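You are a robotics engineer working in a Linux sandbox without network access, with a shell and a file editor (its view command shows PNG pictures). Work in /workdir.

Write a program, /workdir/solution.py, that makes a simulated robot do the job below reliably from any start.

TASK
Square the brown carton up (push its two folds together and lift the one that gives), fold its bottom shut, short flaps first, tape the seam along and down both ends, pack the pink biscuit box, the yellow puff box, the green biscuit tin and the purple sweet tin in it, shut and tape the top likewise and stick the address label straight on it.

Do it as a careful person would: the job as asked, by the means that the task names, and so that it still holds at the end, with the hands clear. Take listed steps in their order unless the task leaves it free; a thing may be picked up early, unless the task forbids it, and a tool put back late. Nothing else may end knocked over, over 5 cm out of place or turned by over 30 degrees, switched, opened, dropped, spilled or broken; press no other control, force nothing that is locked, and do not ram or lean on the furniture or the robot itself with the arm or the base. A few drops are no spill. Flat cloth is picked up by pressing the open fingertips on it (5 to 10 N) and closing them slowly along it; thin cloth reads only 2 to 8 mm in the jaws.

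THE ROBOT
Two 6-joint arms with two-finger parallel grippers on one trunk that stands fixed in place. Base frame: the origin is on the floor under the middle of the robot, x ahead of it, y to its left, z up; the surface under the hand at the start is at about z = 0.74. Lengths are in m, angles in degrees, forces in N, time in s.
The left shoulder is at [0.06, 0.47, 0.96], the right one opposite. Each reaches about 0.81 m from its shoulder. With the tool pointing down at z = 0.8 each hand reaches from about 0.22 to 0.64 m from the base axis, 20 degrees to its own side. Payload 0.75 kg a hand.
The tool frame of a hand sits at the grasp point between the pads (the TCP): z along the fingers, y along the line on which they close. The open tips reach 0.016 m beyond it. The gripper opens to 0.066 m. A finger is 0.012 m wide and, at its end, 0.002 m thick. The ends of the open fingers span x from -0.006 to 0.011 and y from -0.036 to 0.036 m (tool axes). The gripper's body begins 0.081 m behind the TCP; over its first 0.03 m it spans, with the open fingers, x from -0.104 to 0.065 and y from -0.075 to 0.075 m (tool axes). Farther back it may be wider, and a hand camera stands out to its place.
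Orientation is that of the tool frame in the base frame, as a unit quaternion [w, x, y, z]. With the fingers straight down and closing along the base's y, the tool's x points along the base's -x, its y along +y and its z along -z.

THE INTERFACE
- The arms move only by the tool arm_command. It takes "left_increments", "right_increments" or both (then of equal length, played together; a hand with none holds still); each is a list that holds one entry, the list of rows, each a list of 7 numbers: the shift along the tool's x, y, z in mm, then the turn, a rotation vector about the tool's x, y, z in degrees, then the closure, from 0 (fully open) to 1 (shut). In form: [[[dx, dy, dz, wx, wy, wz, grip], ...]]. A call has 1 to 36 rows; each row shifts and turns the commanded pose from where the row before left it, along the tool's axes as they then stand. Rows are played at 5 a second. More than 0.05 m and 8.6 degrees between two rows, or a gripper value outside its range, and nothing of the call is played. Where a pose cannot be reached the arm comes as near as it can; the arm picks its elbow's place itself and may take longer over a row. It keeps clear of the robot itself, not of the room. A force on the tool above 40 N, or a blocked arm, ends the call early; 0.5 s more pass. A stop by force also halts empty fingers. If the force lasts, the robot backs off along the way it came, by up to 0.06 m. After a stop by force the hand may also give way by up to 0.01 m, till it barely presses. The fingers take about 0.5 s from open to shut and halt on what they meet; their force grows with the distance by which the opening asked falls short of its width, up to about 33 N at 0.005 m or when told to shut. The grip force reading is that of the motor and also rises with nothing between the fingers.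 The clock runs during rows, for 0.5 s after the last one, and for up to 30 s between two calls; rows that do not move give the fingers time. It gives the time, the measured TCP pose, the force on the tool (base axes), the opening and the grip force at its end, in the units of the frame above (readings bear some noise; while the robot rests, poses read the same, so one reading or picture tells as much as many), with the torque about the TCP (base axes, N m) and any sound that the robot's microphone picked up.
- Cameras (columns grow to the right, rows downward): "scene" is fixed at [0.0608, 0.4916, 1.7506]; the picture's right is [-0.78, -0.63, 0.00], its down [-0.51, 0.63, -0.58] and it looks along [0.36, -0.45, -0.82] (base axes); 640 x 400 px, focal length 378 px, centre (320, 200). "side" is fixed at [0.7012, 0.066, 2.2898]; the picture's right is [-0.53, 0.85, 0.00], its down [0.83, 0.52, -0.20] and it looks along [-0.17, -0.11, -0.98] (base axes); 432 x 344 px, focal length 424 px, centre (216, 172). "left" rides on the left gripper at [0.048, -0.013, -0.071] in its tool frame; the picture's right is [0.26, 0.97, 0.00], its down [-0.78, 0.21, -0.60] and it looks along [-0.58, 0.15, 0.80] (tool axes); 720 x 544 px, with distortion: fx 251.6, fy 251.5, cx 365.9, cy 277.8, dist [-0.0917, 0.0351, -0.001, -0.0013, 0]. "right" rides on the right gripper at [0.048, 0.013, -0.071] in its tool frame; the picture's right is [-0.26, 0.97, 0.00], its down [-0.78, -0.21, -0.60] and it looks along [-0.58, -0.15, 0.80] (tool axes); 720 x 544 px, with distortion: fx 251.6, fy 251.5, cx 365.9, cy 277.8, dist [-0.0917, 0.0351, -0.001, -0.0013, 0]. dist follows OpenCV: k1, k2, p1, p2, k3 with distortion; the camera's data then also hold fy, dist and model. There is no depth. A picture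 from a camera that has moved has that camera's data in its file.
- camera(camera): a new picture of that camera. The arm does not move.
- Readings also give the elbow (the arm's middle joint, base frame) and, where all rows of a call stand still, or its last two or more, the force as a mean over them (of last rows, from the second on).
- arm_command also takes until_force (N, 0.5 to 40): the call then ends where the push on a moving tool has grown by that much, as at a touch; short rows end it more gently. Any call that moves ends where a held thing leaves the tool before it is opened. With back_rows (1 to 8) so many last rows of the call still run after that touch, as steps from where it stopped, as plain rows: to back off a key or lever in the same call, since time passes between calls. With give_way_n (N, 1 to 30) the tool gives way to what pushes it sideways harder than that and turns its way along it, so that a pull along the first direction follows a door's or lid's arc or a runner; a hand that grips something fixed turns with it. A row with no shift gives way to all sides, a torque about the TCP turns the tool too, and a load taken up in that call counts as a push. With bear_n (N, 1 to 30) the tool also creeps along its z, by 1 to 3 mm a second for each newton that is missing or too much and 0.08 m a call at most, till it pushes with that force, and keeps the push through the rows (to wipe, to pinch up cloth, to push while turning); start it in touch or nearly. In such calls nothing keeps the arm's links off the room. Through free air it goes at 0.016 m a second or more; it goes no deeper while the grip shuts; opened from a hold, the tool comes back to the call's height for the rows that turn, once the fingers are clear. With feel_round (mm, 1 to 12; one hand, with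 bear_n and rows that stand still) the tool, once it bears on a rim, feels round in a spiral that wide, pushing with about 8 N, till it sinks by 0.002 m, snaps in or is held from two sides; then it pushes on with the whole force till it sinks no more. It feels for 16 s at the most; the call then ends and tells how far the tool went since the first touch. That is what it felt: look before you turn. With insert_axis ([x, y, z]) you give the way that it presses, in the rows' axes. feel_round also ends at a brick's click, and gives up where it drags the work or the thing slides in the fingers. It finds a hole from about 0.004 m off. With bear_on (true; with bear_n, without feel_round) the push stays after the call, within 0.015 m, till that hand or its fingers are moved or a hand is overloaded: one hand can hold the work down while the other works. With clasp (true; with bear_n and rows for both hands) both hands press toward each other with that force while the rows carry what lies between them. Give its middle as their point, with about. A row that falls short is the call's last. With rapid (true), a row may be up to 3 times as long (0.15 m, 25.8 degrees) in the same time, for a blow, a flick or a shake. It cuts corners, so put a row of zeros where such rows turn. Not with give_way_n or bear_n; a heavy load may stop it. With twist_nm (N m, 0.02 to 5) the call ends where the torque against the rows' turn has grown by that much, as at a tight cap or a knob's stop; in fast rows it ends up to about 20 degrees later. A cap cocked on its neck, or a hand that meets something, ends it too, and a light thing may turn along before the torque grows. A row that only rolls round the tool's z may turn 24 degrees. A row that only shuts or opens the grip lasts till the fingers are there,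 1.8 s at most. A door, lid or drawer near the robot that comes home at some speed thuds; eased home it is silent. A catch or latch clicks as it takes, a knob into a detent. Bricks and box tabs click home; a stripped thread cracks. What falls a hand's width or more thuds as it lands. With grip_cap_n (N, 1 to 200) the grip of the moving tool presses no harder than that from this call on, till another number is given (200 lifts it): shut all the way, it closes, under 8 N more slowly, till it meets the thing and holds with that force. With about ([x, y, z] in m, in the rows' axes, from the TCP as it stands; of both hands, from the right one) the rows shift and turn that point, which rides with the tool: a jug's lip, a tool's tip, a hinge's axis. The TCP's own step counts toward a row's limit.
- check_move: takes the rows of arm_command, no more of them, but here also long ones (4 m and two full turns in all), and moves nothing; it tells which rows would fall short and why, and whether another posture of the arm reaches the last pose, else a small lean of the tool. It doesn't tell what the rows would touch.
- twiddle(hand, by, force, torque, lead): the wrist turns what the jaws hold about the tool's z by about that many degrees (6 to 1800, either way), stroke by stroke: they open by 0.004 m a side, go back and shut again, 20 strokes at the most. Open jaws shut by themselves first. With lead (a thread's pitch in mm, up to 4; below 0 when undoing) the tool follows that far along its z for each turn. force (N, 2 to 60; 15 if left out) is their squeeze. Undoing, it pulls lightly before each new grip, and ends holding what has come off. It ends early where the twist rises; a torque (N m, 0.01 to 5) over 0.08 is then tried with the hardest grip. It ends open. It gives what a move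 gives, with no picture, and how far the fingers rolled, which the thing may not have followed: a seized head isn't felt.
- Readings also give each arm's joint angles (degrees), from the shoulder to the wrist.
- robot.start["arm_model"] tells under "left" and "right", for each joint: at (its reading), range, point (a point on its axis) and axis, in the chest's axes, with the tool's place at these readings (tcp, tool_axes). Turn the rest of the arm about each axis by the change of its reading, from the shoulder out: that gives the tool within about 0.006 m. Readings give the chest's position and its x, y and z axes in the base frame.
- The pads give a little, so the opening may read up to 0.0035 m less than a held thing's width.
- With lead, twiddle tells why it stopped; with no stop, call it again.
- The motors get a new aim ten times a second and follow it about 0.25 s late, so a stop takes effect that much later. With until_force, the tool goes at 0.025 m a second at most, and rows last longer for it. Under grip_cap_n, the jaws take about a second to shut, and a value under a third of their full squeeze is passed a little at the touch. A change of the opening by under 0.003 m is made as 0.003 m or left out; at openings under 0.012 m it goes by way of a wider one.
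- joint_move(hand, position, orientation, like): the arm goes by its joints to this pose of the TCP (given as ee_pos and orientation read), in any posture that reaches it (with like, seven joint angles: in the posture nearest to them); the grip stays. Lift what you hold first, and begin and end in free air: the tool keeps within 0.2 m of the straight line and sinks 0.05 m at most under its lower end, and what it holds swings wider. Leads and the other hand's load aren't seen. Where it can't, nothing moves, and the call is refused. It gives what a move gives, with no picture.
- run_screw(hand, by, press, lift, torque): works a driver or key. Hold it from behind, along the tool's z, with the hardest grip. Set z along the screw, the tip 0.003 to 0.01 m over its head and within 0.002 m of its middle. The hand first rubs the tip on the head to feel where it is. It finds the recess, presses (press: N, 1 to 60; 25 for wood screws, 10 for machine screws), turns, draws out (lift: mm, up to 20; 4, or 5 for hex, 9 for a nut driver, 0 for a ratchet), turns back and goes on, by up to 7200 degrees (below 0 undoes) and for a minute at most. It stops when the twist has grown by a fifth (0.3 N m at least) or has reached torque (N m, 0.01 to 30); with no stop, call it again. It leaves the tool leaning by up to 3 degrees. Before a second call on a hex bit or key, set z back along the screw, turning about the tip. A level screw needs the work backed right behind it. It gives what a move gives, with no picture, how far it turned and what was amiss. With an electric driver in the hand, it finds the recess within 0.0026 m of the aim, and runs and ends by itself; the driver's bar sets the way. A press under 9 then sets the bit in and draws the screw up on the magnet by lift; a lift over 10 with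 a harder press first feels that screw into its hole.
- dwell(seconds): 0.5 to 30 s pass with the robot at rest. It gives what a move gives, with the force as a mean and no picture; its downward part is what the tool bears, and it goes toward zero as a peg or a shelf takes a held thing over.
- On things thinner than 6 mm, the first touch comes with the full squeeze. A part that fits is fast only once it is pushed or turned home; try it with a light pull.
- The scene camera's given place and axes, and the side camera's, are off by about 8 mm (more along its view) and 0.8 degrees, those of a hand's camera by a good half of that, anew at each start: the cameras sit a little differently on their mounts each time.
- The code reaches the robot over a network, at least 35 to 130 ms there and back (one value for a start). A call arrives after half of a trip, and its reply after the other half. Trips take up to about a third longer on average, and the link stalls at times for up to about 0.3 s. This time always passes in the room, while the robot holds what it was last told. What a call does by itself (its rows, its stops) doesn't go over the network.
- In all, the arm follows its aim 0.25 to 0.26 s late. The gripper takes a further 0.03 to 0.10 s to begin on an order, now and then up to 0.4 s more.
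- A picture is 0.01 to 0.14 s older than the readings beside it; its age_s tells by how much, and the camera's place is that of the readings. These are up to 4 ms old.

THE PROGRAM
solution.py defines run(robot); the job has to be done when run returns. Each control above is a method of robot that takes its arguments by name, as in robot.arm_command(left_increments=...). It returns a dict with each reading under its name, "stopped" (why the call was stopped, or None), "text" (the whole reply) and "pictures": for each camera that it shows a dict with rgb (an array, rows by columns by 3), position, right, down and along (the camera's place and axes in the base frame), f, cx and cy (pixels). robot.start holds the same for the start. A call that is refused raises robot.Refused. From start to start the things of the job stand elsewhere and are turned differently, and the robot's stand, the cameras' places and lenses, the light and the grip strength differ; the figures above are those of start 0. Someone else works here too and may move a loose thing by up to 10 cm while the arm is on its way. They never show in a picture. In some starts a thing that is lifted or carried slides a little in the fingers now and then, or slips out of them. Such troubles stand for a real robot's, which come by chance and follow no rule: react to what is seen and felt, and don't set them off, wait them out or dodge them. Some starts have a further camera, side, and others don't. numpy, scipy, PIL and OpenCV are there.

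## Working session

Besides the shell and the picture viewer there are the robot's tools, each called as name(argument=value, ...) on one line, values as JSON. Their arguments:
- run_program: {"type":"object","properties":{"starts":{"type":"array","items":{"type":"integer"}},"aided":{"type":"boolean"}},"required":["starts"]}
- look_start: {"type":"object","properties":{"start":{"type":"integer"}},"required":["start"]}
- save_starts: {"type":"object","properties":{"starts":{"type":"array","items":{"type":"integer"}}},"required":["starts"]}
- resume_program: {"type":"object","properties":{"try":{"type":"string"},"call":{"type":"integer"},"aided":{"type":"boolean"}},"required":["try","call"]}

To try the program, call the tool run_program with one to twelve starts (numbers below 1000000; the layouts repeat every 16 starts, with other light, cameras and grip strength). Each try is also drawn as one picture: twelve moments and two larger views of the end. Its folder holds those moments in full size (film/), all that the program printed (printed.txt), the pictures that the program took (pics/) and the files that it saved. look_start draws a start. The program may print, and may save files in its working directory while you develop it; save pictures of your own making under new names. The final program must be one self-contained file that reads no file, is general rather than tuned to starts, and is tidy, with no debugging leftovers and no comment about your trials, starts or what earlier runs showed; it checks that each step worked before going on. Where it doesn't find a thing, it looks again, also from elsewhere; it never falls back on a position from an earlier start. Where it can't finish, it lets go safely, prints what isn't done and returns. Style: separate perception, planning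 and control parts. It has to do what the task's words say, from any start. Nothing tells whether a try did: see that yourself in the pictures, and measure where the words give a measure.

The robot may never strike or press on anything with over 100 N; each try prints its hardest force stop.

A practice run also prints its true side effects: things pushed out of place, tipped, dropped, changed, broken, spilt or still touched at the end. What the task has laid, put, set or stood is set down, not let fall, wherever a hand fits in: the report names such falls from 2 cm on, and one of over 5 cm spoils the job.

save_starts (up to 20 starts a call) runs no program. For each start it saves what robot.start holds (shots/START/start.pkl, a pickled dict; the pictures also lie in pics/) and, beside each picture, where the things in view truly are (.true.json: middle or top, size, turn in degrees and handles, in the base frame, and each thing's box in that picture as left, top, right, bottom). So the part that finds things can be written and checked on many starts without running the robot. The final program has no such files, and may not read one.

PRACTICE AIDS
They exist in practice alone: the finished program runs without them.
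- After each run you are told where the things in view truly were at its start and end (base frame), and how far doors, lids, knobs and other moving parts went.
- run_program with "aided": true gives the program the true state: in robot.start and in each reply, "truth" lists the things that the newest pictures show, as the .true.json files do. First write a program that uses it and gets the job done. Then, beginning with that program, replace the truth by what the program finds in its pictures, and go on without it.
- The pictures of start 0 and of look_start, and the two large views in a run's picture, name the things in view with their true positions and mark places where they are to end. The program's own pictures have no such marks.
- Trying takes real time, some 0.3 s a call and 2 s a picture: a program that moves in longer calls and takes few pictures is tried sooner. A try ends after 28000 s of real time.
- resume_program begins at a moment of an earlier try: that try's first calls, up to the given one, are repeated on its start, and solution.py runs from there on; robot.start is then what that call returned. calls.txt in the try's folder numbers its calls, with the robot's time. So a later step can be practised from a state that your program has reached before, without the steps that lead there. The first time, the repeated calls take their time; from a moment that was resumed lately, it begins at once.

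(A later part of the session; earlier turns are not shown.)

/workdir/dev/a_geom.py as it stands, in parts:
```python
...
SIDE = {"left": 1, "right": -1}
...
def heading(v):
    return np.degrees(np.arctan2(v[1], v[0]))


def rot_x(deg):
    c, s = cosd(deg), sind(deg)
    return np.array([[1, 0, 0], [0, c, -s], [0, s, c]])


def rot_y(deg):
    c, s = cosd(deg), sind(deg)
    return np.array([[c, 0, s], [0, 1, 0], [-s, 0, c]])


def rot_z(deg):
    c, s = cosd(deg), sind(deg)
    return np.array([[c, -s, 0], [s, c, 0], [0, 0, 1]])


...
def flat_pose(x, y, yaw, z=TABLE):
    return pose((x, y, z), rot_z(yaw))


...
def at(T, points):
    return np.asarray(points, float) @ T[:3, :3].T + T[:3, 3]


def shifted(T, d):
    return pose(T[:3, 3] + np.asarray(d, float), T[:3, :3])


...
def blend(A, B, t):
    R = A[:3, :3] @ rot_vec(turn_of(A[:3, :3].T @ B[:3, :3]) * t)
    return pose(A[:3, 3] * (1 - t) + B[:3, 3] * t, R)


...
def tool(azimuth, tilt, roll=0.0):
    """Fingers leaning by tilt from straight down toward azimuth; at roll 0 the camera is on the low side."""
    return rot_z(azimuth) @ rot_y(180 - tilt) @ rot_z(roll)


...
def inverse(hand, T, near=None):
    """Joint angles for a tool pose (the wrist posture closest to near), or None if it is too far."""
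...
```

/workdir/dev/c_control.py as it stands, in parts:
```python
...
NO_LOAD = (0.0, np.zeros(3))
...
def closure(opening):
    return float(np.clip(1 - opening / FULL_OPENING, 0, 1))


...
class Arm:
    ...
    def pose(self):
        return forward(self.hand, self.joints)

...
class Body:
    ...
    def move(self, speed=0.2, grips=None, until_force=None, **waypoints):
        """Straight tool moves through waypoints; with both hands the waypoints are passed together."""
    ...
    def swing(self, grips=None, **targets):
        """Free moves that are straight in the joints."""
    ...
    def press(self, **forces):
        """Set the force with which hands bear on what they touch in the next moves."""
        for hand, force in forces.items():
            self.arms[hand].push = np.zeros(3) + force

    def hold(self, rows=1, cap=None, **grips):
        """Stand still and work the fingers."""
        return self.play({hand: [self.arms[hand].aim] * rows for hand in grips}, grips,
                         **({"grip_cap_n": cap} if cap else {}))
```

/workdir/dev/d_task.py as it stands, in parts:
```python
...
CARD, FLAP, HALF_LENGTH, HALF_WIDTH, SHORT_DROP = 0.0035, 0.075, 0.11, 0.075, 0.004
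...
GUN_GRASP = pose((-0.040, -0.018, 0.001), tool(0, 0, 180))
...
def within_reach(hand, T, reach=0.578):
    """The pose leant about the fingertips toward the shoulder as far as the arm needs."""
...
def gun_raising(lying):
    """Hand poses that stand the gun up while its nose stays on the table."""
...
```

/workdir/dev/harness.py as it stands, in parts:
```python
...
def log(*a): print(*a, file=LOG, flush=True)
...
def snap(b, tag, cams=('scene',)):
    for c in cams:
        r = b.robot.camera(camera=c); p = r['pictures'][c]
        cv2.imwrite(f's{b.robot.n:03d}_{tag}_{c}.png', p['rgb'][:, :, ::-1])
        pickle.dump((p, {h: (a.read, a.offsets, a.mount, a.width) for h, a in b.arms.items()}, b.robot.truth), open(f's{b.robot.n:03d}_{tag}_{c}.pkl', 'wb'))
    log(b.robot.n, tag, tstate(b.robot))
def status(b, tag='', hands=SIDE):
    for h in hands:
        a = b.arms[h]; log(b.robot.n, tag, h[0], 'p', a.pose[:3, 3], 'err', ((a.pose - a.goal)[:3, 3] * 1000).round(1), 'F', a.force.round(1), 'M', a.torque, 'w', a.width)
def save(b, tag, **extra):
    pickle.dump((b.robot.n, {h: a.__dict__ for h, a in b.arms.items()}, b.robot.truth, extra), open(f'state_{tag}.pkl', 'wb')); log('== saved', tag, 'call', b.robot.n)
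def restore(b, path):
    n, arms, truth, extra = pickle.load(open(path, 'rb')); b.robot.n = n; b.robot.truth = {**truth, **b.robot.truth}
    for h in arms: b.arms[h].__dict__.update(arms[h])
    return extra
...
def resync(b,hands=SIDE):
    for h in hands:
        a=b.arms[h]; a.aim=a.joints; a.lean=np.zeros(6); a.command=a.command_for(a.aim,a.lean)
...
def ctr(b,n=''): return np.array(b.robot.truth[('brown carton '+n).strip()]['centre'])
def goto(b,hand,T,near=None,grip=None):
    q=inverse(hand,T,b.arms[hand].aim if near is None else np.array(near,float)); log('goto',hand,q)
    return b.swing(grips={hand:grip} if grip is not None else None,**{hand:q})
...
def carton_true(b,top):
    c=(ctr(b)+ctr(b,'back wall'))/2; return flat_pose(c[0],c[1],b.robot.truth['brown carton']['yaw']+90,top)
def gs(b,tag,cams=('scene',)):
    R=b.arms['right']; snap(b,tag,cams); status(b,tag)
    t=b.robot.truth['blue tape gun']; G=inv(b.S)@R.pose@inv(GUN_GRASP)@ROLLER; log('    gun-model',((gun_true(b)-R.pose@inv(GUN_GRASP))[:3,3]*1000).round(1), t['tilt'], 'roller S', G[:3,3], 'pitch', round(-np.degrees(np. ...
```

View /workdir/v/a.png

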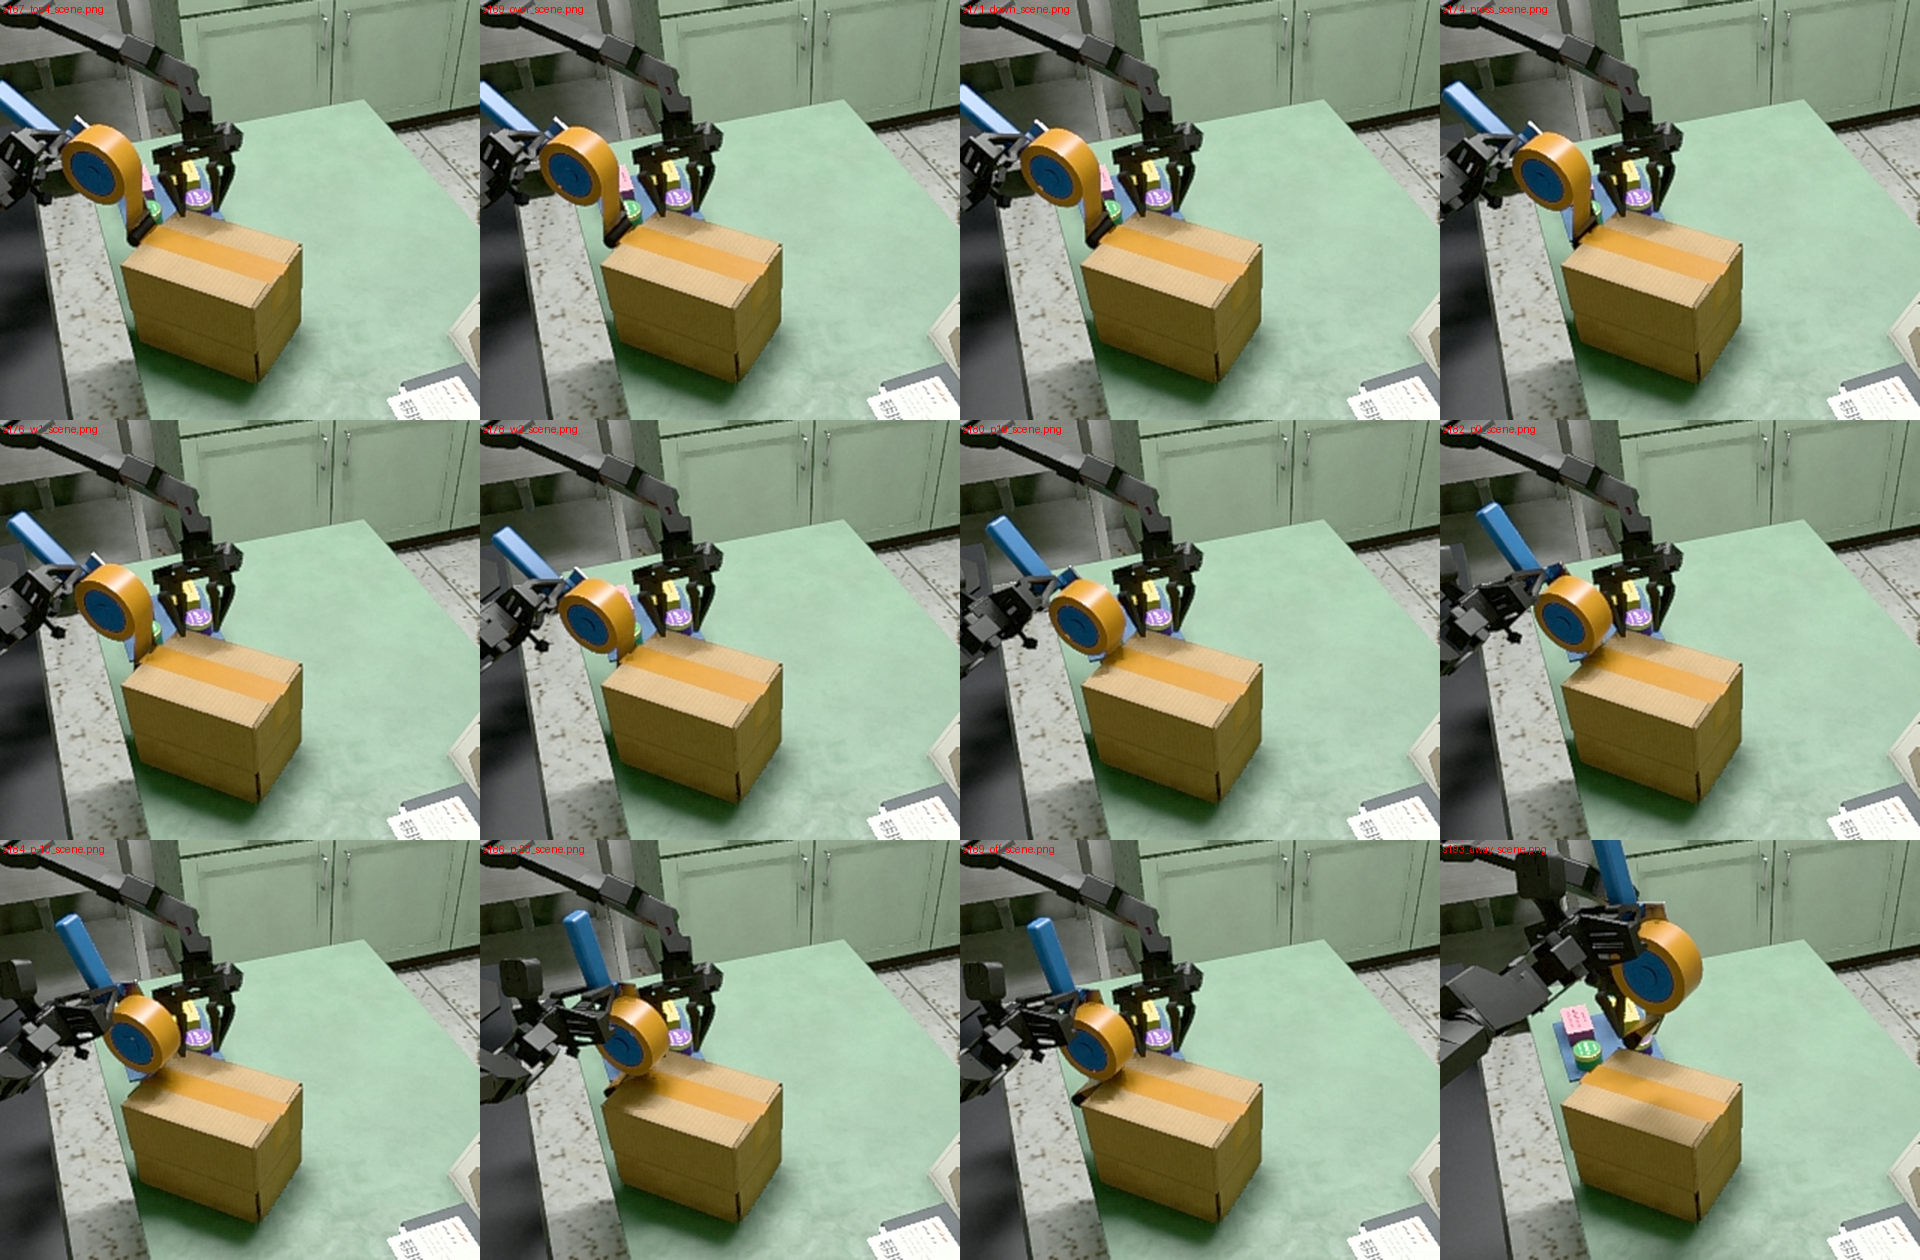

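```bash
cd /workdir/dev; cat > e6.py <<'E'
def look_at(b,hand,target,azimuth,down,dist,near=None):
    R=tool(azimuth,90-down+0)   # optical axis is 36 deg toward -x of the fingers
    m=b.arms[hand].mount; R=tool(azimuth,90-down-30); d=R@m[:3,2]
    return pose(np.asarray(target)-d*dist-R@m[:3,3],R)
def experiment(b):
    S=restore(b,'../053_start2/state_away.pkl')['S']; L,R=b.arms['left'],b.arms['right']; b.S=S
    G=flat_pose(0.46,-0.37,10,0.769); ps=gun_raising(shifted(G,(-0.05,0,0))); T=G@pose(GUN_GRASP[:3,3],rot_x(6)@GUN_GRASP[:3,:3])
    goto(b,'right',shifted(ps[-1],(0,0,0.2)),near=(-15,20,110,-70,-80,-10)); b.move(0.15,right=shifted(ps[-1],(0,0,0.01))); R.load=(0.25,np.zeros(3))
    b.move(0.1,right=ps[::-1]); gs(b,'laid'); b.move(0.05,right=T); R.load=NO_LOAD; b.hold(2,right=1); gs(b,'slid')
    b.hold(4,right=closure(0.05)); b.move(0.1,right=T@pose((0,0,-0.15))); snap(b,'left'); log(b.robot.truth['blue tape gun'])
    goto(b,'right',pose((0.40,-0.38,1.0),tool(10,0)),near=(10,0,100,0,80,0),grip=0)
    b.move(0.15,left=shifted(L.goal,(0,0.1,0.08)))
    goto(b,'left',look_at(b,'left',at(S,(0,0.11,-0.03)),-50,40,0.2),near=(30,0,100,0,60,0),grip=0); snap(b,'end',('left',))
    goto(b,'right',look_at(b,'right',at(S,(0,-0.11,-0.03)),110,55,0.2),near=(30,0,100,0,60,0)); snap(b,'end',('right','scene')); save(b,'taped',S=S)
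E
./mk e6.py
```

```text
(no output)
```

resume_program(try="053_start2", call=193, aided=true)

```text
start 2: the program ran to its end; ended at 291 s after 17 calls; force stops 0; side effects: none; picture: runs/054_start2/film.png
truly, at the start (base frame, m): brown carton middle [0.45, 0.045, 0.742], turned -90.0 degrees; pink biscuit box middle [0.372, 0.39, 0.766], turned -90.0 degrees; brown carton inside top [0.407, 0.045, 0.818], turned -90.0 degrees; yellow puff box middle [0.468, 0.39, 0.766], turned -90.0 degrees; green biscuit tin middle [0.372, 0.282, 0.766], turned -90.0 degrees; purple sweet tin middle [0.468, 0.282, 0.766], turned -90.0 degrees; address label middle [0.654, -0.345, 0.815], turned -90.0 degrees; order board middle [0.42, 0.345, 0.744], turned -90.0 degrees; brown carton back bottom flap middle [0.363, -0.105, 0.751], turned to 0.0 degrees (shut 90.0, open 0.0); brown carton front bottom flap middle [0.363, 0.045, 0.742], turned to 0.0 degrees (shut 90.0, open 0.0); brown carton left bottom flap middle [0.367, 0.08, 0.748], turned to 0.0 degrees (shut 90.0, open 0.0); brown carton right bottom flap middle [0.367, -0.14, 0.744], turned to -0.0 degrees (shut 90.0, open 0.0); brown carton back wall middle [0.45, -0.105, 0.751], turned to 178.0 degrees (shut 90.0, open 0.0); brown carton left wall middle [0.45, 0.08, 0.748], turned to 2.0 degrees (shut 90.0, open 0.0); brown carton right wall middle [0.45, -0.14, 0.744], turned to 2.0 degrees (shut 90.0, open 0.0); brown carton back top flap middle [0.536, -0.105, 0.751], turned to 0.0 degrees (shut 90.0, open 0.0)
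truly, at the end (base frame, m): brown carton middle [0.373, -0.085, 0.864], turned -44.0 degrees; pink biscuit box middle [0.372, 0.39, 0.766], turned -90.0 degrees; brown carton inside top [0.426, -0.03, 0.906], turned -44.0 degrees; yellow puff box middle [0.468, 0.39, 0.766], turned -90.0 degrees; green biscuit tin middle [0.372, 0.282, 0.766], turned -90.0 degrees; purple sweet tin middle [0.473, 0.284, 0.766], turned -90.0 degrees; address label middle [0.654, -0.345, 0.815], turned -90.0 degrees; brown carton left wall middle [0.349, 0.046, 0.864], turned to 87.7 degrees (shut 90.0, open 0.0); brown carton right bottom flap middle [0.482, -0.083, 0.904], turned to 96.5 degrees (shut 90.0, open 0.0); brown carton right wall middle [0.508, -0.111, 0.864], turned to 87.7 degrees (shut 90.0, open 0.0); brown carton left bottom flap middle [0.375, 0.019, 0.903], turned to 97.2 degrees (shut 90.0, open 0.0); brown carton front bottom flap middle [0.399, -0.058, 0.912], turned to 90.5 degrees (shut 90.0, open 0.0); brown carton left top flap middle [0.349, 0.046, 0.782], turned to 0.0 degrees (shut 90.0, open 0.0); brown carton back bottom flap middle [0.458, -0.007, 0.912], turned to 90.5 degrees (shut 90.0, open 0.0); brown carton right top flap middle [0.508, -0.111, 0.782], turned to -0.1 degrees (shut 90.0, open 0.0); brown carton back wall middle [0.485, 0.021, 0.864], turned to 92.3 degrees (shut 90.0, open 0.0)
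truly, parts that move: brown carton back bottom flap turns from 90 (shut) to 0 (open) degrees: 0 at the start, 0 to 90.5 on the way, 90.5 at the end; brown carton front bottom flap turns from 90 (shut) to 0 (open) degrees: 0 at the start, 0 to 90.5 on the way, 90.5 at the end; brown carton left bottom flap turns from 90 (shut) to 0 (open) degrees: 0 at the start, 0 to 97.3 on the way, 97.2 at the end; brown carton right bottom flap turns from 90 (shut) to 0 (open) degrees: -0 at the start, -0 to 96.5 on the way, 96.5 at the end; brown carton back wall turns from 90 (shut) to 0 (open) degrees: 178 at the start, 92.3 to 178 on the way, 92.3 at the end; brown carton left wall turns from 90 (shut) to 0 (open) degrees: 2 at the start, 2 to 87.7 on the way, 87.7 at the end; brown carton right wall turns from 90 (shut) to 0 (open) degrees: 2 at the start, 2 to 87.7 on the way, 87.7 at the end; brown carton back top flap turns from 90 (shut) to 0 (open) degrees: 0 at the start, 0 to 0.2 on the way, 0.2 at the end
```

```bash
/workdir/dev/last "s*.png" -c 3 -s 0.9 | grep -v " l p "
```

```text
054_start2/
goto right [-15.405   0.43  117.424 -83.064 -77.127  26.363]
197 laid carton [0.373, -0.085, 0.864] yaw -44.0 tilt 90 bbf=90 btf~-0 bw=92 fbf=90 ftf=1 lbf=97 ltf~0 lw=88 rbf=96 rtf~-0 rw=88 
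197 laid r p [ 0.376 -0.384  0.776] err [ 1.   0.  -1.2] F [ 1.4 -0.4 -0.9] M [-0.12  0.04 -0.07] w 0.0218
    gun-model [2.5 0.4 0.4] 6 roller S [-0.168 -0.351 -0.143] pitch 4.2 [  12.   20.  126. -170.  -36.   -2.]
200 slid carton [0.373, -0.085, 0.864] yaw -44.0 tilt 90 bbf=90 btf~-0 bw=92 fbf=90 ftf=1 lbf=97 ltf~0 lw=88 rbf=96 rtf~-0 rw=88 
200 slid r p [ 0.42  -0.393  0.77 ] err [-3.3  1.5  0.3] F [-7.2 -0.2  7.5] M [-0.19  0.13 -0.09] w 0.0218
    gun-model [2.4 1.4 2. ] 6 roller S [-0.132 -0.379 -0.147] pitch 4.6 [   9.   26.  116. -171.  -39.   -8.]
203 left carton [0.373, -0.085, 0.864] yaw -44.0 tilt 90 bbf=90 btf~-0 bw=92 fbf=90 ftf=1 lbf=97 ltf~0 lw=88 rbf=96 rtf~-0 rw=88 
{'name': 'blue tape gun', 'centre': [0.459, -0.368, 0.769], 'size': [0.307, 0.125, 0.058], 'yaw': 10.0, 'tilt': 0, 'foot_top_z': [0.74, 0.798], 'handles': [[0.37, -0.401, 0.769]], 'at': 274.4}
goto right [ 14.826  -0.409 102.028  -0.     78.381   4.826]
goto left [ 61.656   4.018 110.403  -5.504  46.091  14.794]
207 end carton [0.373, -0.085, 0.864] yaw -44.0 tilt 90 bbf=90 btf=0 bw=92 fbf=90 ftf=1 lbf=97 ltf=0 lw=88 rbf=96 rtf~-0 rw=88 
goto right [ 29.513  37.143  51.568   4.931  90.459 -80.412]
210 end carton [0.373, -0.085, 0.864] yaw -44.0 tilt 90 bbf=90 btf~0 bw=92 fbf=90 ftf=1 lbf=97 ltf=0 lw=88 rbf=96 rtf=-0 rw=88 
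== saved taped call 210
```

View /workdir/v/a.png

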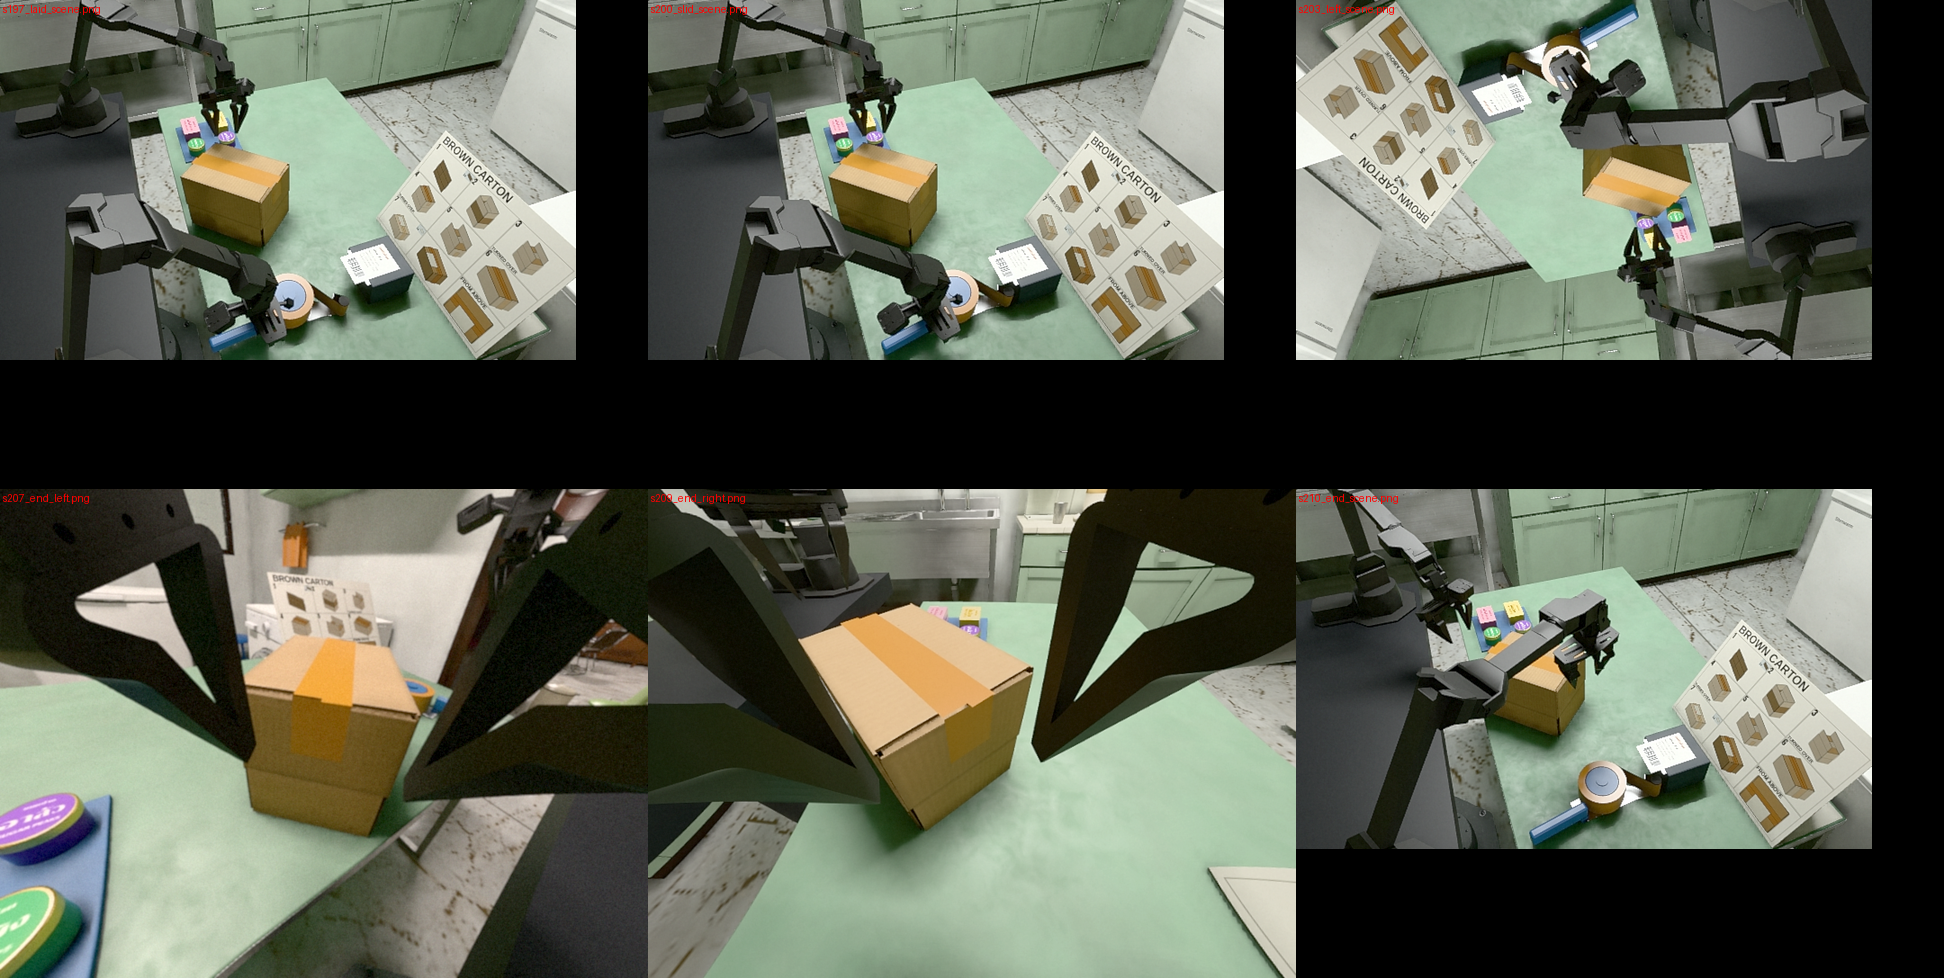

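```bash
cd /workdir/dev; cat >> d_task.py <<'E'


def on_end_wall(hand, height, rise, roll, swing=0.0, off=0.0):
    """Fingertips on an end wall, the hand rising from them at an angle and rolled about the wall's normal."""
    s = SIDE[hand]
    R = rot_z(swing) @ rot_x(s * rise) @ rot_y(roll) @ tool(-90 * s, 90)
    edge = max(((-0.003, 0, 0.017), (0.008, 0, 0.017)), key=lambda c: -s * (R @ c)[1])
    centre = R @ (0.0025, 0, 0.017)
    return pose(np.array((0, s * (HALF_LENGTH + CARD + off), height)) - centre * (1, 0, 1) - (R @ edge) * Y, R)
E
cat > t3.py <<'E'
exec(open('a_geom.py').read()+open('c_control.py').read()+open('d_task.py').read())
np.set_printoptions(precision=0, suppress=True, linewidth=200)
for h in SIDE:
  for roll in (180,0):
    print(h,'carry',roll,[inverse(h,flat_pose(0.425,-0.035,y,0.87)@on_end_wall(h,0,45,roll,-y*0.7)) for y in (45,20,0)])
  for sg in (1,-1):
    print(h,sg)
    for z,rise,roll in ((0.865,35,180),(0.95,0,180),(0.95,0,135),(0.95,0,90),(0.95,0,45),(0.95,0,0),(0.795,42,0)):
        print('   ',inverse(h,flat_pose(0.43,-0.01,0,z)@on_end_wall(h,0,rise,sg*roll)))
E
python3 t3.py
```

```text
left carry 180 [array([ 48.,  18., 116.,  75.,  21.,  84.]), array([ 38.,  21., 110.,  67.,  34.,  80.]), array([32., 27., 99., 60., 44., 81.])]
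left carry 0 [array([ 48.,  18., 115.,  73.,  21., -93.]), array([ 38.,  21., 109.,  66.,  34., -98.]), array([ 33.,  27.,  98.,  59.,  44., -98.])]
left 1
    [ 26.  29. 105.  77.  49.  60.]
    [ 22.  32. 109. 107.  76.  37.]
    [ 22.  32. 108. 107.  76.  -8.]
    [ 22.  32. 108. 107.  76. -53.]
    [ 22.  32. 108. 107.  76. -98.]
    [  22.   32.  109.  107.   76. -143.]
    [  29.   36.  103.   75.   42. -121.]
left -1
    [ 26.  29. 105.  77.  49.  60.]
    [ 22.  32. 109. 107.  76.  37.]
    [ 22.  32. 109. 108.  76.  82.]
    [ 22.  32. 109. 108.  76. 127.]
    [ 22.  32. 109. 107.  76. 172.]
    [  22.   32.  109.  107.   76. -143.]
    [  29.   36.  103.   75.   42. -121.]
right carry 180 [array([23., 43., 70., 49., 68., 79.]), array([22., 31., 93., 55., 56., 74.]), array([ 24.,  22., 108.,  61.,  48.,  71.])]
right carry 0 [array([  23.,   43.,   70.,   49.,   68., -100.]), array([  22.,   30.,   92.,   54.,   56., -105.]), array([  24.,   22.,  107.,   61.,   48., -107.])]
right 1
    [ 24.  27. 107.  77.  50.  58.]
    [ 19.  32. 111. 105.  78.  36.]
    [ 19.  32. 110. 105.  78.  -8.]
    [ 19.  31. 110. 105.  78. -53.]
    [ 19.  31. 110. 105.  78. -98.]
    [  19.   31.  111.  105.   78. -143.]
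    [  26.   35.  105.   75.   44. -123.]
right -1
    [ 24.  27. 107.  77.  50.  58.]
    [ 19.  32. 111. 105.  78.  36.]
    [ 19.  31. 111. 106.  78.  81.]
    [ 19.  31. 111. 106.  78. 126.]
    [ 19.  31. 111. 105.  78. 172.]
    [  19.   31.  111.  105.   78. -143.]
    [  26.   35.  105.   75.   44. -123.]
```

```bash
cd /workdir/dev; cat > e6.py <<'E'
def experiment(b):
    restore(b,'../054_start2/state_taped.pkl'); L,R=b.arms['left'],b.arms['right']
    S=carton_true(b,0.865); yaw=heading(S[:3,0]); log(S)
    for h in SIDE: b.arms[h].push_point=np.array((0,0,0.017))
    def clamp(C,f): b.press(**{h:C[:3,:3]@(0,-SIDE[h]*f,0) for h in SIDE})
    def hands(C,off=0): return {h:C@on_end_wall(h,0,45,180,-0.7*heading(C[:3,0]),off) for h in SIDE}
    b.swing(grips={h:closure(0.004) for h in SIDE},**{h:inverse(h,within_reach(h,shifted(hands(S,0.025)[h],(0,0,0.10))),b.arms[h].aim) for h in SIDE})
    b.move(0.1,**{h:within_reach(h,T) for h,T in hands(S,0.02).items()}); b.move(0.04,**{h:within_reach(h,T,0.585) for h,T in hands(S,0.0).items()}); snap(b,'touch'); status(b)
    S2=flat_pose(0.43,-0.01,0,0.865)
    for t in (0,0.25,0.5,0.75,1):
        C=blend(S,S2,t); clamp(C,5); b.move(0.08,**{h:within_reach(h,T,0.585) for h,T in hands(C).items()})
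    snap(b,'carried'); status(b); clamp(S2,0); b.move(0.05,**hands(S2,0.015)); b.resync(*SIDE); snap(b,'free'); save(b,'carried')
    S=carton_true(b,0.86)
    b.move(0.1,grips={h:0 for h in SIDE},**{h:S@on_end_wall(h,0,35,180,0,0.012) for h in SIDE}); b.hold(2,left=0,right=0)
    b.move(0.03,**{h:S@on_end_wall(h,0,35,180) for h in SIDE}); clamp(S,7); b.hold(3,left=0,right=0); snap(b,'clamp'); status(b)
    def way(steps): return {h:[flat_pose(S[0,3],S[1,3],0,z)@on_end_wall(h,0,rise,roll) for z,rise,roll in steps] for h in SIDE}
    b.move(0.06,**way([(0.90,30,180),(0.94,10,180)])); snap(b,'up'); status(b)
    b.move(0.1,**way([(0.94,10,r) for r in (150,120,90)])); snap(b,'half'); status(b)
    b.move(0.1,**way([(0.94,10,r) for r in (60,30,0)])); snap(b,'over'); status(b)
    b.move(0.06,**way([(0.88,25,0),(0.82,42,0)])); snap(b,'low'); status(b)
    b.move(0.03,**way([(0.797,42,0)])); snap(b,'down'); status(b)
    clamp(S,0); C=flat_pose(S[0,3],S[1,3],0,0.797); b.move(0.05,**{h:[C@on_end_wall(h,0,42,0,0,0.02),C@on_end_wall(h,0.12,42,0,0,0.04)] for h in SIDE}); b.resync(*SIDE); snap(b,'turned'); save(b,'turned')
E
./mk e6.py
```

```text
(no output)
```

resume_program(try="054_start2", call=210, aided=true)

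```text
start 2: the program ran to its end; ended at 331 s after 31 calls; force stops 3, the hardest at 48 N; side effects: post carton front bottom is still touched; picture: runs/055_start2/film.png
truly, at the start (base frame, m): brown carton middle [0.45, 0.045, 0.742], turned -90.0 degrees; pink biscuit box middle [0.372, 0.39, 0.766], turned -90.0 degrees; brown carton inside top [0.407, 0.045, 0.818], turned -90.0 degrees; yellow puff box middle [0.468, 0.39, 0.766], turned -90.0 degrees; green biscuit tin middle [0.372, 0.282, 0.766], turned -90.0 degrees; purple sweet tin middle [0.468, 0.282, 0.766], turned -90.0 degrees; address label middle [0.654, -0.345, 0.815], turned -90.0 degrees; order board middle [0.42, 0.345, 0.744], turned -90.0 degrees; brown carton back bottom flap middle [0.363, -0.105, 0.751], turned to 0.0 degrees (shut 90.0, open 0.0); brown carton front bottom flap middle [0.363, 0.045, 0.742], turned to 0.0 degrees (shut 90.0, open 0.0); brown carton left bottom flap middle [0.367, 0.08, 0.748], turned to 0.0 degrees (shut 90.0, open 0.0); brown carton right bottom flap middle [0.367, -0.14, 0.744], turned to -0.0 degrees (shut 90.0, open 0.0); brown carton back wall middle [0.45, -0.105, 0.751], turned to 178.0 degrees (shut 90.0, open 0.0); brown carton left wall middle [0.45, 0.08, 0.748], turned to 2.0 degrees (shut 90.0, open 0.0); brown carton right wall middle [0.45, -0.14, 0.744], turned to 2.0 degrees (shut 90.0, open 0.0); brown carton back top flap middle [0.536, -0.105, 0.751], turned to 0.0 degrees (shut 90.0, open 0.0)
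truly, at the end (base frame, m): brown carton middle [0.435, -0.011, 0.864], turned -85.0 degrees; pink biscuit box middle [0.372, 0.39, 0.766], turned -90.0 degrees; brown carton inside top [0.511, -0.004, 0.905], turned -85.0 degrees; yellow puff box middle [0.468, 0.39, 0.766], turned -90.0 degrees; green biscuit tin middle [0.372, 0.282, 0.766], turned -90.0 degrees; purple sweet tin middle [0.473, 0.284, 0.766], turned -90.0 degrees; address label middle [0.654, -0.345, 0.815], turned -90.0 degrees; brown carton left bottom flap middle [0.503, 0.067, 0.903], turned to 97.3 degrees (shut 90.0, open 0.0); brown carton right bottom flap middle [0.52, -0.08, 0.903], turned to 96.1 degrees (shut 90.0, open 0.0); brown carton left wall middle [0.501, 0.105, 0.863], turned to 87.7 degrees (shut 90.0, open 0.0); brown carton front bottom flap middle [0.473, -0.007, 0.911], turned to 90.5 degrees (shut 90.0, open 0.0); brown carton right wall middle [0.522, -0.118, 0.863], turned to 87.7 degrees (shut 90.0, open 0.0); brown carton back bottom flap middle [0.55, -0.006, 0.911], turned to 90.4 degrees (shut 90.0, open 0.0); brown carton right top flap middle [0.521, -0.118, 0.781], turned to -0.1 degrees (shut 90.0, open 0.0); brown carton front top flap middle [0.43, -0.011, 0.778], turned to -5.8 degrees (shut 90.0, open 0.0); brown carton back wall middle [0.588, -0.002, 0.863], turned to 92.3 degrees (shut 90.0, open 0.0)
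truly, parts that move: brown carton back bottom flap turns from 90 (shut) to 0 (open) degrees: 0 at the start, 0 to 90.5 on the way, 90.4 at the end; brown carton front bottom flap turns from 90 (shut) to 0 (open) degrees: 0 at the start, 0 to 90.6 on the way, 90.5 at the end; brown carton left bottom flap turns from 90 (shut) to 0 (open) degrees: 0 at the start, 0 to 97.3 on the way, 97.3 at the end; brown carton right bottom flap turns from 90 (shut) to 0 (open) degrees: -0 at the start, -0 to 96.5 on the way, 96.1 at the end; brown carton back wall turns from 90 (shut) to 0 (open) degrees: 178 at the start, 92.3 to 178 on the way, 92.3 at the end; brown carton left wall turns from 90 (shut) to 0 (open) degrees: 2 at the start, 2 to 87.7 on the way, 87.7 at the end; brown carton right wall turns from 90 (shut) to 0 (open) degrees: 2 at the start, 2 to 87.7 on the way, 87.7 at the end; brown carton back top flap turns from 90 (shut) to 0 (open) degrees: 0 at the start, 0 to 0 on the way, 0 at the end
```

```bash
/workdir/dev/last "s*scene.png" -c 5 -s 1.1 --crop 140,20,480,340
```

```text
055_start2/
[[ 0.695 -0.719  0.     0.429]
 [ 0.719  0.695  0.    -0.032]
 [ 0.     0.     1.     0.865]
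 [ 0.     0.     0.     1.   ]]
214 touch carton [0.374, -0.087, 0.864] yaw -44.0 tilt 90 bbf=90 btf~0 bw=92 fbf=90 ftf=1 lbf=97 ltf~0 lw=88 rbf=96 rtf=-0 rw=88 
214  l p [0.339 0.063 0.872] err [-2.8  0.9 -3.2] F [-3.6  4.4  1. ] M [ 0.04 -0.05  0.06] w 0.0033
214  r p [ 0.52  -0.132  0.874] err [ 3.6 -5.1 -1.5] F [ 9.8  2.2 -2.4] M [-0.03  0.06  0.06] w 0.0036
220 carried carton [0.357, -0.014, 0.864] yaw -86.0 tilt 90 bbf=90 btf~0 bw=92 fbf=90 ftf=1 lbf=97 ltf~0 lw=88 rbf=96 rtf=-0 rw=88 
220  l p [0.427 0.122 0.874] err [-2.9  1.2 -1.6] F [-4.9  7.6  0.1] M [ 0.03 -0.03  0.11] w 0.0036
220  r p [ 0.433 -0.145  0.873] err [ 3.3 -3.7 -2. ] F [ 7.  -3.7 -2. ] M [-0.01  0.01  0.11] w 0.004
222 free carton [0.357, -0.014, 0.864] yaw -86.0 tilt 90 bbf=90 btf~0 bw=92 fbf=90 ftf=1 lbf=97 ltf~0 lw=88 rbf=96 rtf=-0 rw=88 
== saved carried call 222
227 clamp carton [0.357, -0.018, 0.864] yaw -83.0 tilt 90 bbf=90 btf~0 bw=92 fbf=90 ftf=1 lbf=97 ltf~0 lw=88 rbf=96 rtf=-0 rw=88 
227  l p [0.424 0.122 0.865] err [-0.4  1.7 -2.3] F [-3.3  9.2  1.6] M [ 0.1  -0.04 -0.13] w 0.0657
227  r p [ 0.444 -0.146  0.865] err [ 0.8 -2.6 -2.4] F [-1.4 -9.1  1.2] M [-0.03 -0.03 -0.07] w 0.0657
229 up carton [0.355, -0.015, 0.864] yaw -85.0 tilt 90 bbf=90 btf~0 bw=92 fbf=90 ftf=1 lbf=97 ltf~0 lw=88 rbf=96 rtf=-0 rw=88 
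229  l p [0.419 0.105 0.94 ] err [-14.3 -15.3   0. ] F [0.6 0.  1.6] M [ 0.14 -0.05  0.01] w 0.0657
229  r p [ 0.419 -0.127  0.941] err [-14.6  16.4   0.6] F [0.9 1.2 1.2] M [-0.11  0.   -0.02] w 0.0657
231 half carton [0.384, -0.013, 0.863] yaw -85.0 tilt 91 bbf=90 btf~0 bw=92 fbf=90 ftf=-8 lbf=97 ltf~0 lw=88 rbf=96 rtf=-0 rw=88 
231  l p [0.426 0.106 0.947] err [ -9.9 -12.4   4.4] F [-1.3  3.2  4.6] M [ 0.07  0.15 -0.1 ] w 0.0647
231  r p [ 0.423 -0.126  0.948] err [-13.3  16.1   4.9] F [-2.6 -1.8  5.9] M [-0.07  0.11 -0.07] w 0.0647
233 over carton [0.406, -0.013, 0.864] yaw -85.0 tilt 90 bbf=90 btf~0 bw=92 fbf=90 ftf=-1 lbf=97 ltf~0 lw=88 rbf=96 rtf=-0 rw=88 
233  l p [0.421 0.106 0.943] err [-12.4 -12.9  -2.2] F [ 2.8 -1.  -3. ] M [-0.05  0.05  0.04] w 0.0657
233  r p [ 0.419 -0.126  0.946] err [-14.8  15.8   0.2] F [ 3.1  2.1 -2.3] M [-0.11 -0.04 -0.04] w 0.0657
   ! 234 323.0 stopped in row 9 (left hand): the force on the tool passed its limit at 47 N (the readings are from after the stop); the commanded pose is now the measured one
235 low carton [0.429, -0.012, 0.864] yaw -85.0 tilt 90 bbf=90 btf~0 bw=92 fbf=90 ftf=-7 lbf=97 ltf~0 lw=88 rbf=96 rtf=-0 rw=88 
235  l p [0.447 0.101 0.921] err [0. 0. 0.] F [ 1.8 -1.1  1.4] M [ 0.03 -0.09  0.04] w 0.0657
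235  r p [ 0.445 -0.12   0.921] err [0. 0. 0.] F [2.9 1.3 2.9] M [-0.01 -0.12 -0.02] w 0.0657
   ! 236 326.8 stopped in row 16 (left hand): the force on the tool passed its limit at 40 N (the readings are from after the stop); the commanded pose is now the measured one
237 down carton [0.442, -0.01, 0.863] yaw -85.0 tilt 91 bbf=90 btf~0 bw=92 fbf=90 ftf=-12 lbf=97 ltf~0 lw=88 rbf=96 rtf=-0 rw=88 
237  l p [0.449 0.086 0.917] err [0. 0. 0.] F [ 0.5 -1.1  1.4] M [ 0.06 -0.13  0.07] w 0.0657
237  r p [ 0.445 -0.1    0.917] err [0. 0. 0.] F [-0.5 -1.6  4.9] M [ 0.02 -0.24 -0.12] w 0.0653
   ! 238 329.4 stopped in row 10 (right hand): the force on the tool passed its limit at 48 N (the readings are from after the stop); the commanded pose is now the measured one
241 turned carton [0.435, -0.011, 0.864] yaw -85.0 tilt 90 bbf=90 btf~0 bw=92 fbf=90 ftf=-6 lbf=97 ltf~0 lw=88 rbf=96 rtf=-0 rw=88 
== saved turned call 241
```

View /workdir/v/a.png

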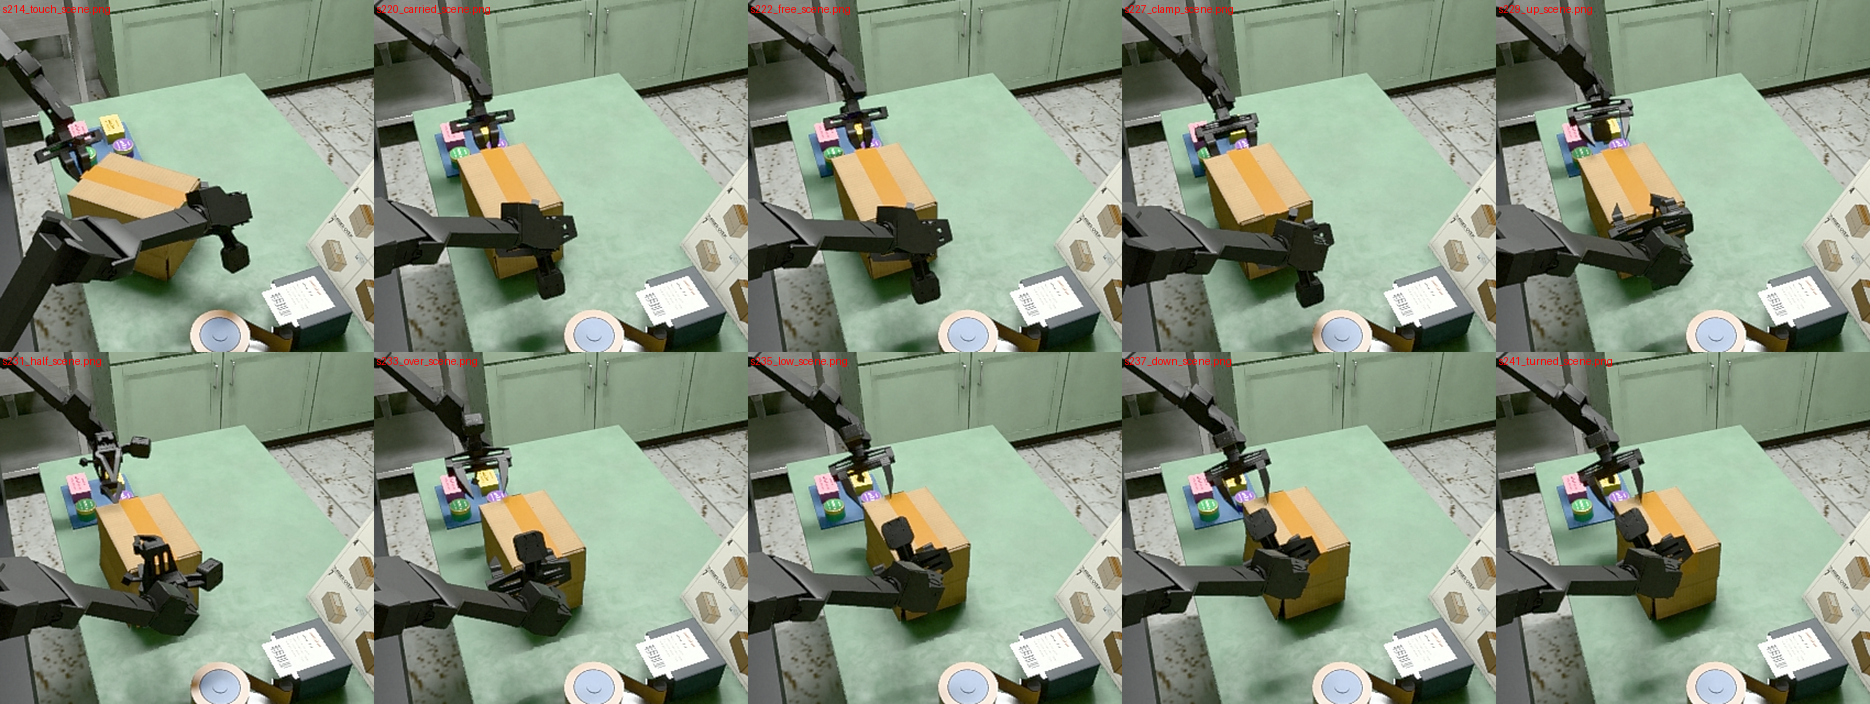

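```bash
cd /workdir/dev; cat > e6.py <<'E'
def experiment(b):
    restore(b,'../055_start2/state_carried.pkl'); L,R=b.arms['left'],b.arms['right']
    def clamp(C,f): b.press(**{h:C[:3,:3]@(0,-SIDE[h]*f,0) for h in SIDE})
    log({k:v for k,v in b.robot.truth['brown carton'].items()})
    for rise,f in ((35,7),(35,12),(20,7),(20,12),(20,18)):
        S=carton_true(b,0.865)
        b.move(0.1,grips={h:0 for h in SIDE},**{h:S@on_end_wall(h,0,rise,180,0,0.012) for h in SIDE}); b.hold(2,left=0,right=0)
        b.move(0.03,**{h:S@on_end_wall(h,0,rise,180) for h in SIDE}); clamp(S,f); b.hold(3,left=0,right=0); status(b,f'clamp {rise} {f}')
        b.move(0.02,**{h:S@on_end_wall(h,0.02,rise,180) for h in SIDE}); snap(b,f'up{rise}_{f}'); status(b)
        dz=ctr(b)[2]-0.864
        b.move(0.02,**{h:S@on_end_wall(h,0.02-dz,rise,180) for h in SIDE}); clamp(S,0); b.move(0.05,**{h:S@on_end_wall(h,0.02-dz,rise,180,0,0.012) for h in SIDE}); snap(b,'free')
E
./mk e6.py
```

```text
(no output)
```

resume_program(try="055_start2", call=222, aided=true)

```text
start 2: the program ran to its end; ended at 347 s after 45 calls; force stops 0; side effects: none; picture: runs/056_start2/film.png
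truly, at the start (base frame, m): brown carton middle [0.45, 0.045, 0.742], turned -90.0 degrees; pink biscuit box middle [0.372, 0.39, 0.766], turned -90.0 degrees; brown carton inside top [0.407, 0.045, 0.818], turned -90.0 degrees; yellow puff box middle [0.468, 0.39, 0.766], turned -90.0 degrees; green biscuit tin middle [0.372, 0.282, 0.766], turned -90.0 degrees; purple sweet tin middle [0.468, 0.282, 0.766], turned -90.0 degrees; address label middle [0.654, -0.345, 0.815], turned -90.0 degrees; order board middle [0.42, 0.345, 0.744], turned -90.0 degrees; brown carton back bottom flap middle [0.363, -0.105, 0.751], turned to 0.0 degrees (shut 90.0, open 0.0); brown carton front bottom flap middle [0.363, 0.045, 0.742], turned to 0.0 degrees (shut 90.0, open 0.0); brown carton left bottom flap middle [0.367, 0.08, 0.748], turned to 0.0 degrees (shut 90.0, open 0.0); brown carton right bottom flap middle [0.367, -0.14, 0.744], turned to -0.0 degrees (shut 90.0, open 0.0); brown carton back wall middle [0.45, -0.105, 0.751], turned to 178.0 degrees (shut 90.0, open 0.0); brown carton left wall middle [0.45, 0.08, 0.748], turned to 2.0 degrees (shut 90.0, open 0.0); brown carton right wall middle [0.45, -0.14, 0.744], turned to 2.0 degrees (shut 90.0, open 0.0); brown carton back top flap middle [0.536, -0.105, 0.751], turned to 0.0 degrees (shut 90.0, open 0.0)
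truly, at the end (base frame, m): brown carton middle [0.355, -0.038, 0.864], turned -71.0 degrees; pink biscuit box middle [0.372, 0.39, 0.766], turned -90.0 degrees; brown carton inside top [0.427, -0.013, 0.906], turned -71.0 degrees; yellow puff box middle [0.468, 0.39, 0.766], turned -90.0 degrees; green biscuit tin middle [0.372, 0.282, 0.766], turned -90.0 degrees; purple sweet tin middle [0.473, 0.284, 0.766], turned -90.0 degrees; address label middle [0.654, -0.345, 0.815], turned -90.0 degrees; brown carton right wall middle [0.464, -0.122, 0.864], turned to 87.6 degrees (shut 90.0, open 0.0); brown carton left wall middle [0.393, 0.09, 0.864], turned to 87.6 degrees (shut 90.0, open 0.0); brown carton right bottom flap middle [0.454, -0.086, 0.904], turned to 96.4 degrees (shut 90.0, open 0.0); brown carton left bottom flap middle [0.403, 0.054, 0.904], turned to 97.1 degrees (shut 90.0, open 0.0); brown carton right top flap middle [0.464, -0.122, 0.782], turned to -0.1 degrees (shut 90.0, open 0.0); brown carton left top flap middle [0.393, 0.09, 0.782], turned to 0.0 degrees (shut 90.0, open 0.0); brown carton back bottom flap middle [0.466, -0.007, 0.912], turned to 90.4 degrees (shut 90.0, open 0.0); brown carton front bottom flap middle [0.391, -0.026, 0.912], turned to 90.4 degrees (shut 90.0, open 0.0); brown carton back wall middle [0.502, 0.006, 0.864], turned to 92.4 degrees (shut 90.0, open 0.0)
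truly, parts that move: brown carton back bottom flap turns from 90 (shut) to 0 (open) degrees: 0 at the start, 0 to 90.5 on the way, 90.4 at the end; brown carton front bottom flap turns from 90 (shut) to 0 (open) degrees: 0 at the start, 0 to 90.5 on the way, 90.4 at the end; brown carton left bottom flap turns from 90 (shut) to 0 (open) degrees: 0 at the start, 0 to 97.2 on the way, 97.1 at the end; brown carton right bottom flap turns from 90 (shut) to 0 (open) degrees: -0 at the start, -0 to 96.5 on the way, 96.4 at the end; brown carton back wall turns from 90 (shut) to 0 (open) degrees: 178 at the start, 92.3 to 178 on the way, 92.4 at the end; brown carton left wall turns from 90 (shut) to 0 (open) degrees: 2 at the start, 2 to 87.7 on the way, 87.6 at the end; brown carton right wall turns from 90 (shut) to 0 (open) degrees: 2 at the start, 2 to 87.7 on the way, 87.6 at the end; brown carton back top flap turns from 90 (shut) to 0 (open) degrees: 0 at the start, 0 to 0 on the way, 0 at the end
```

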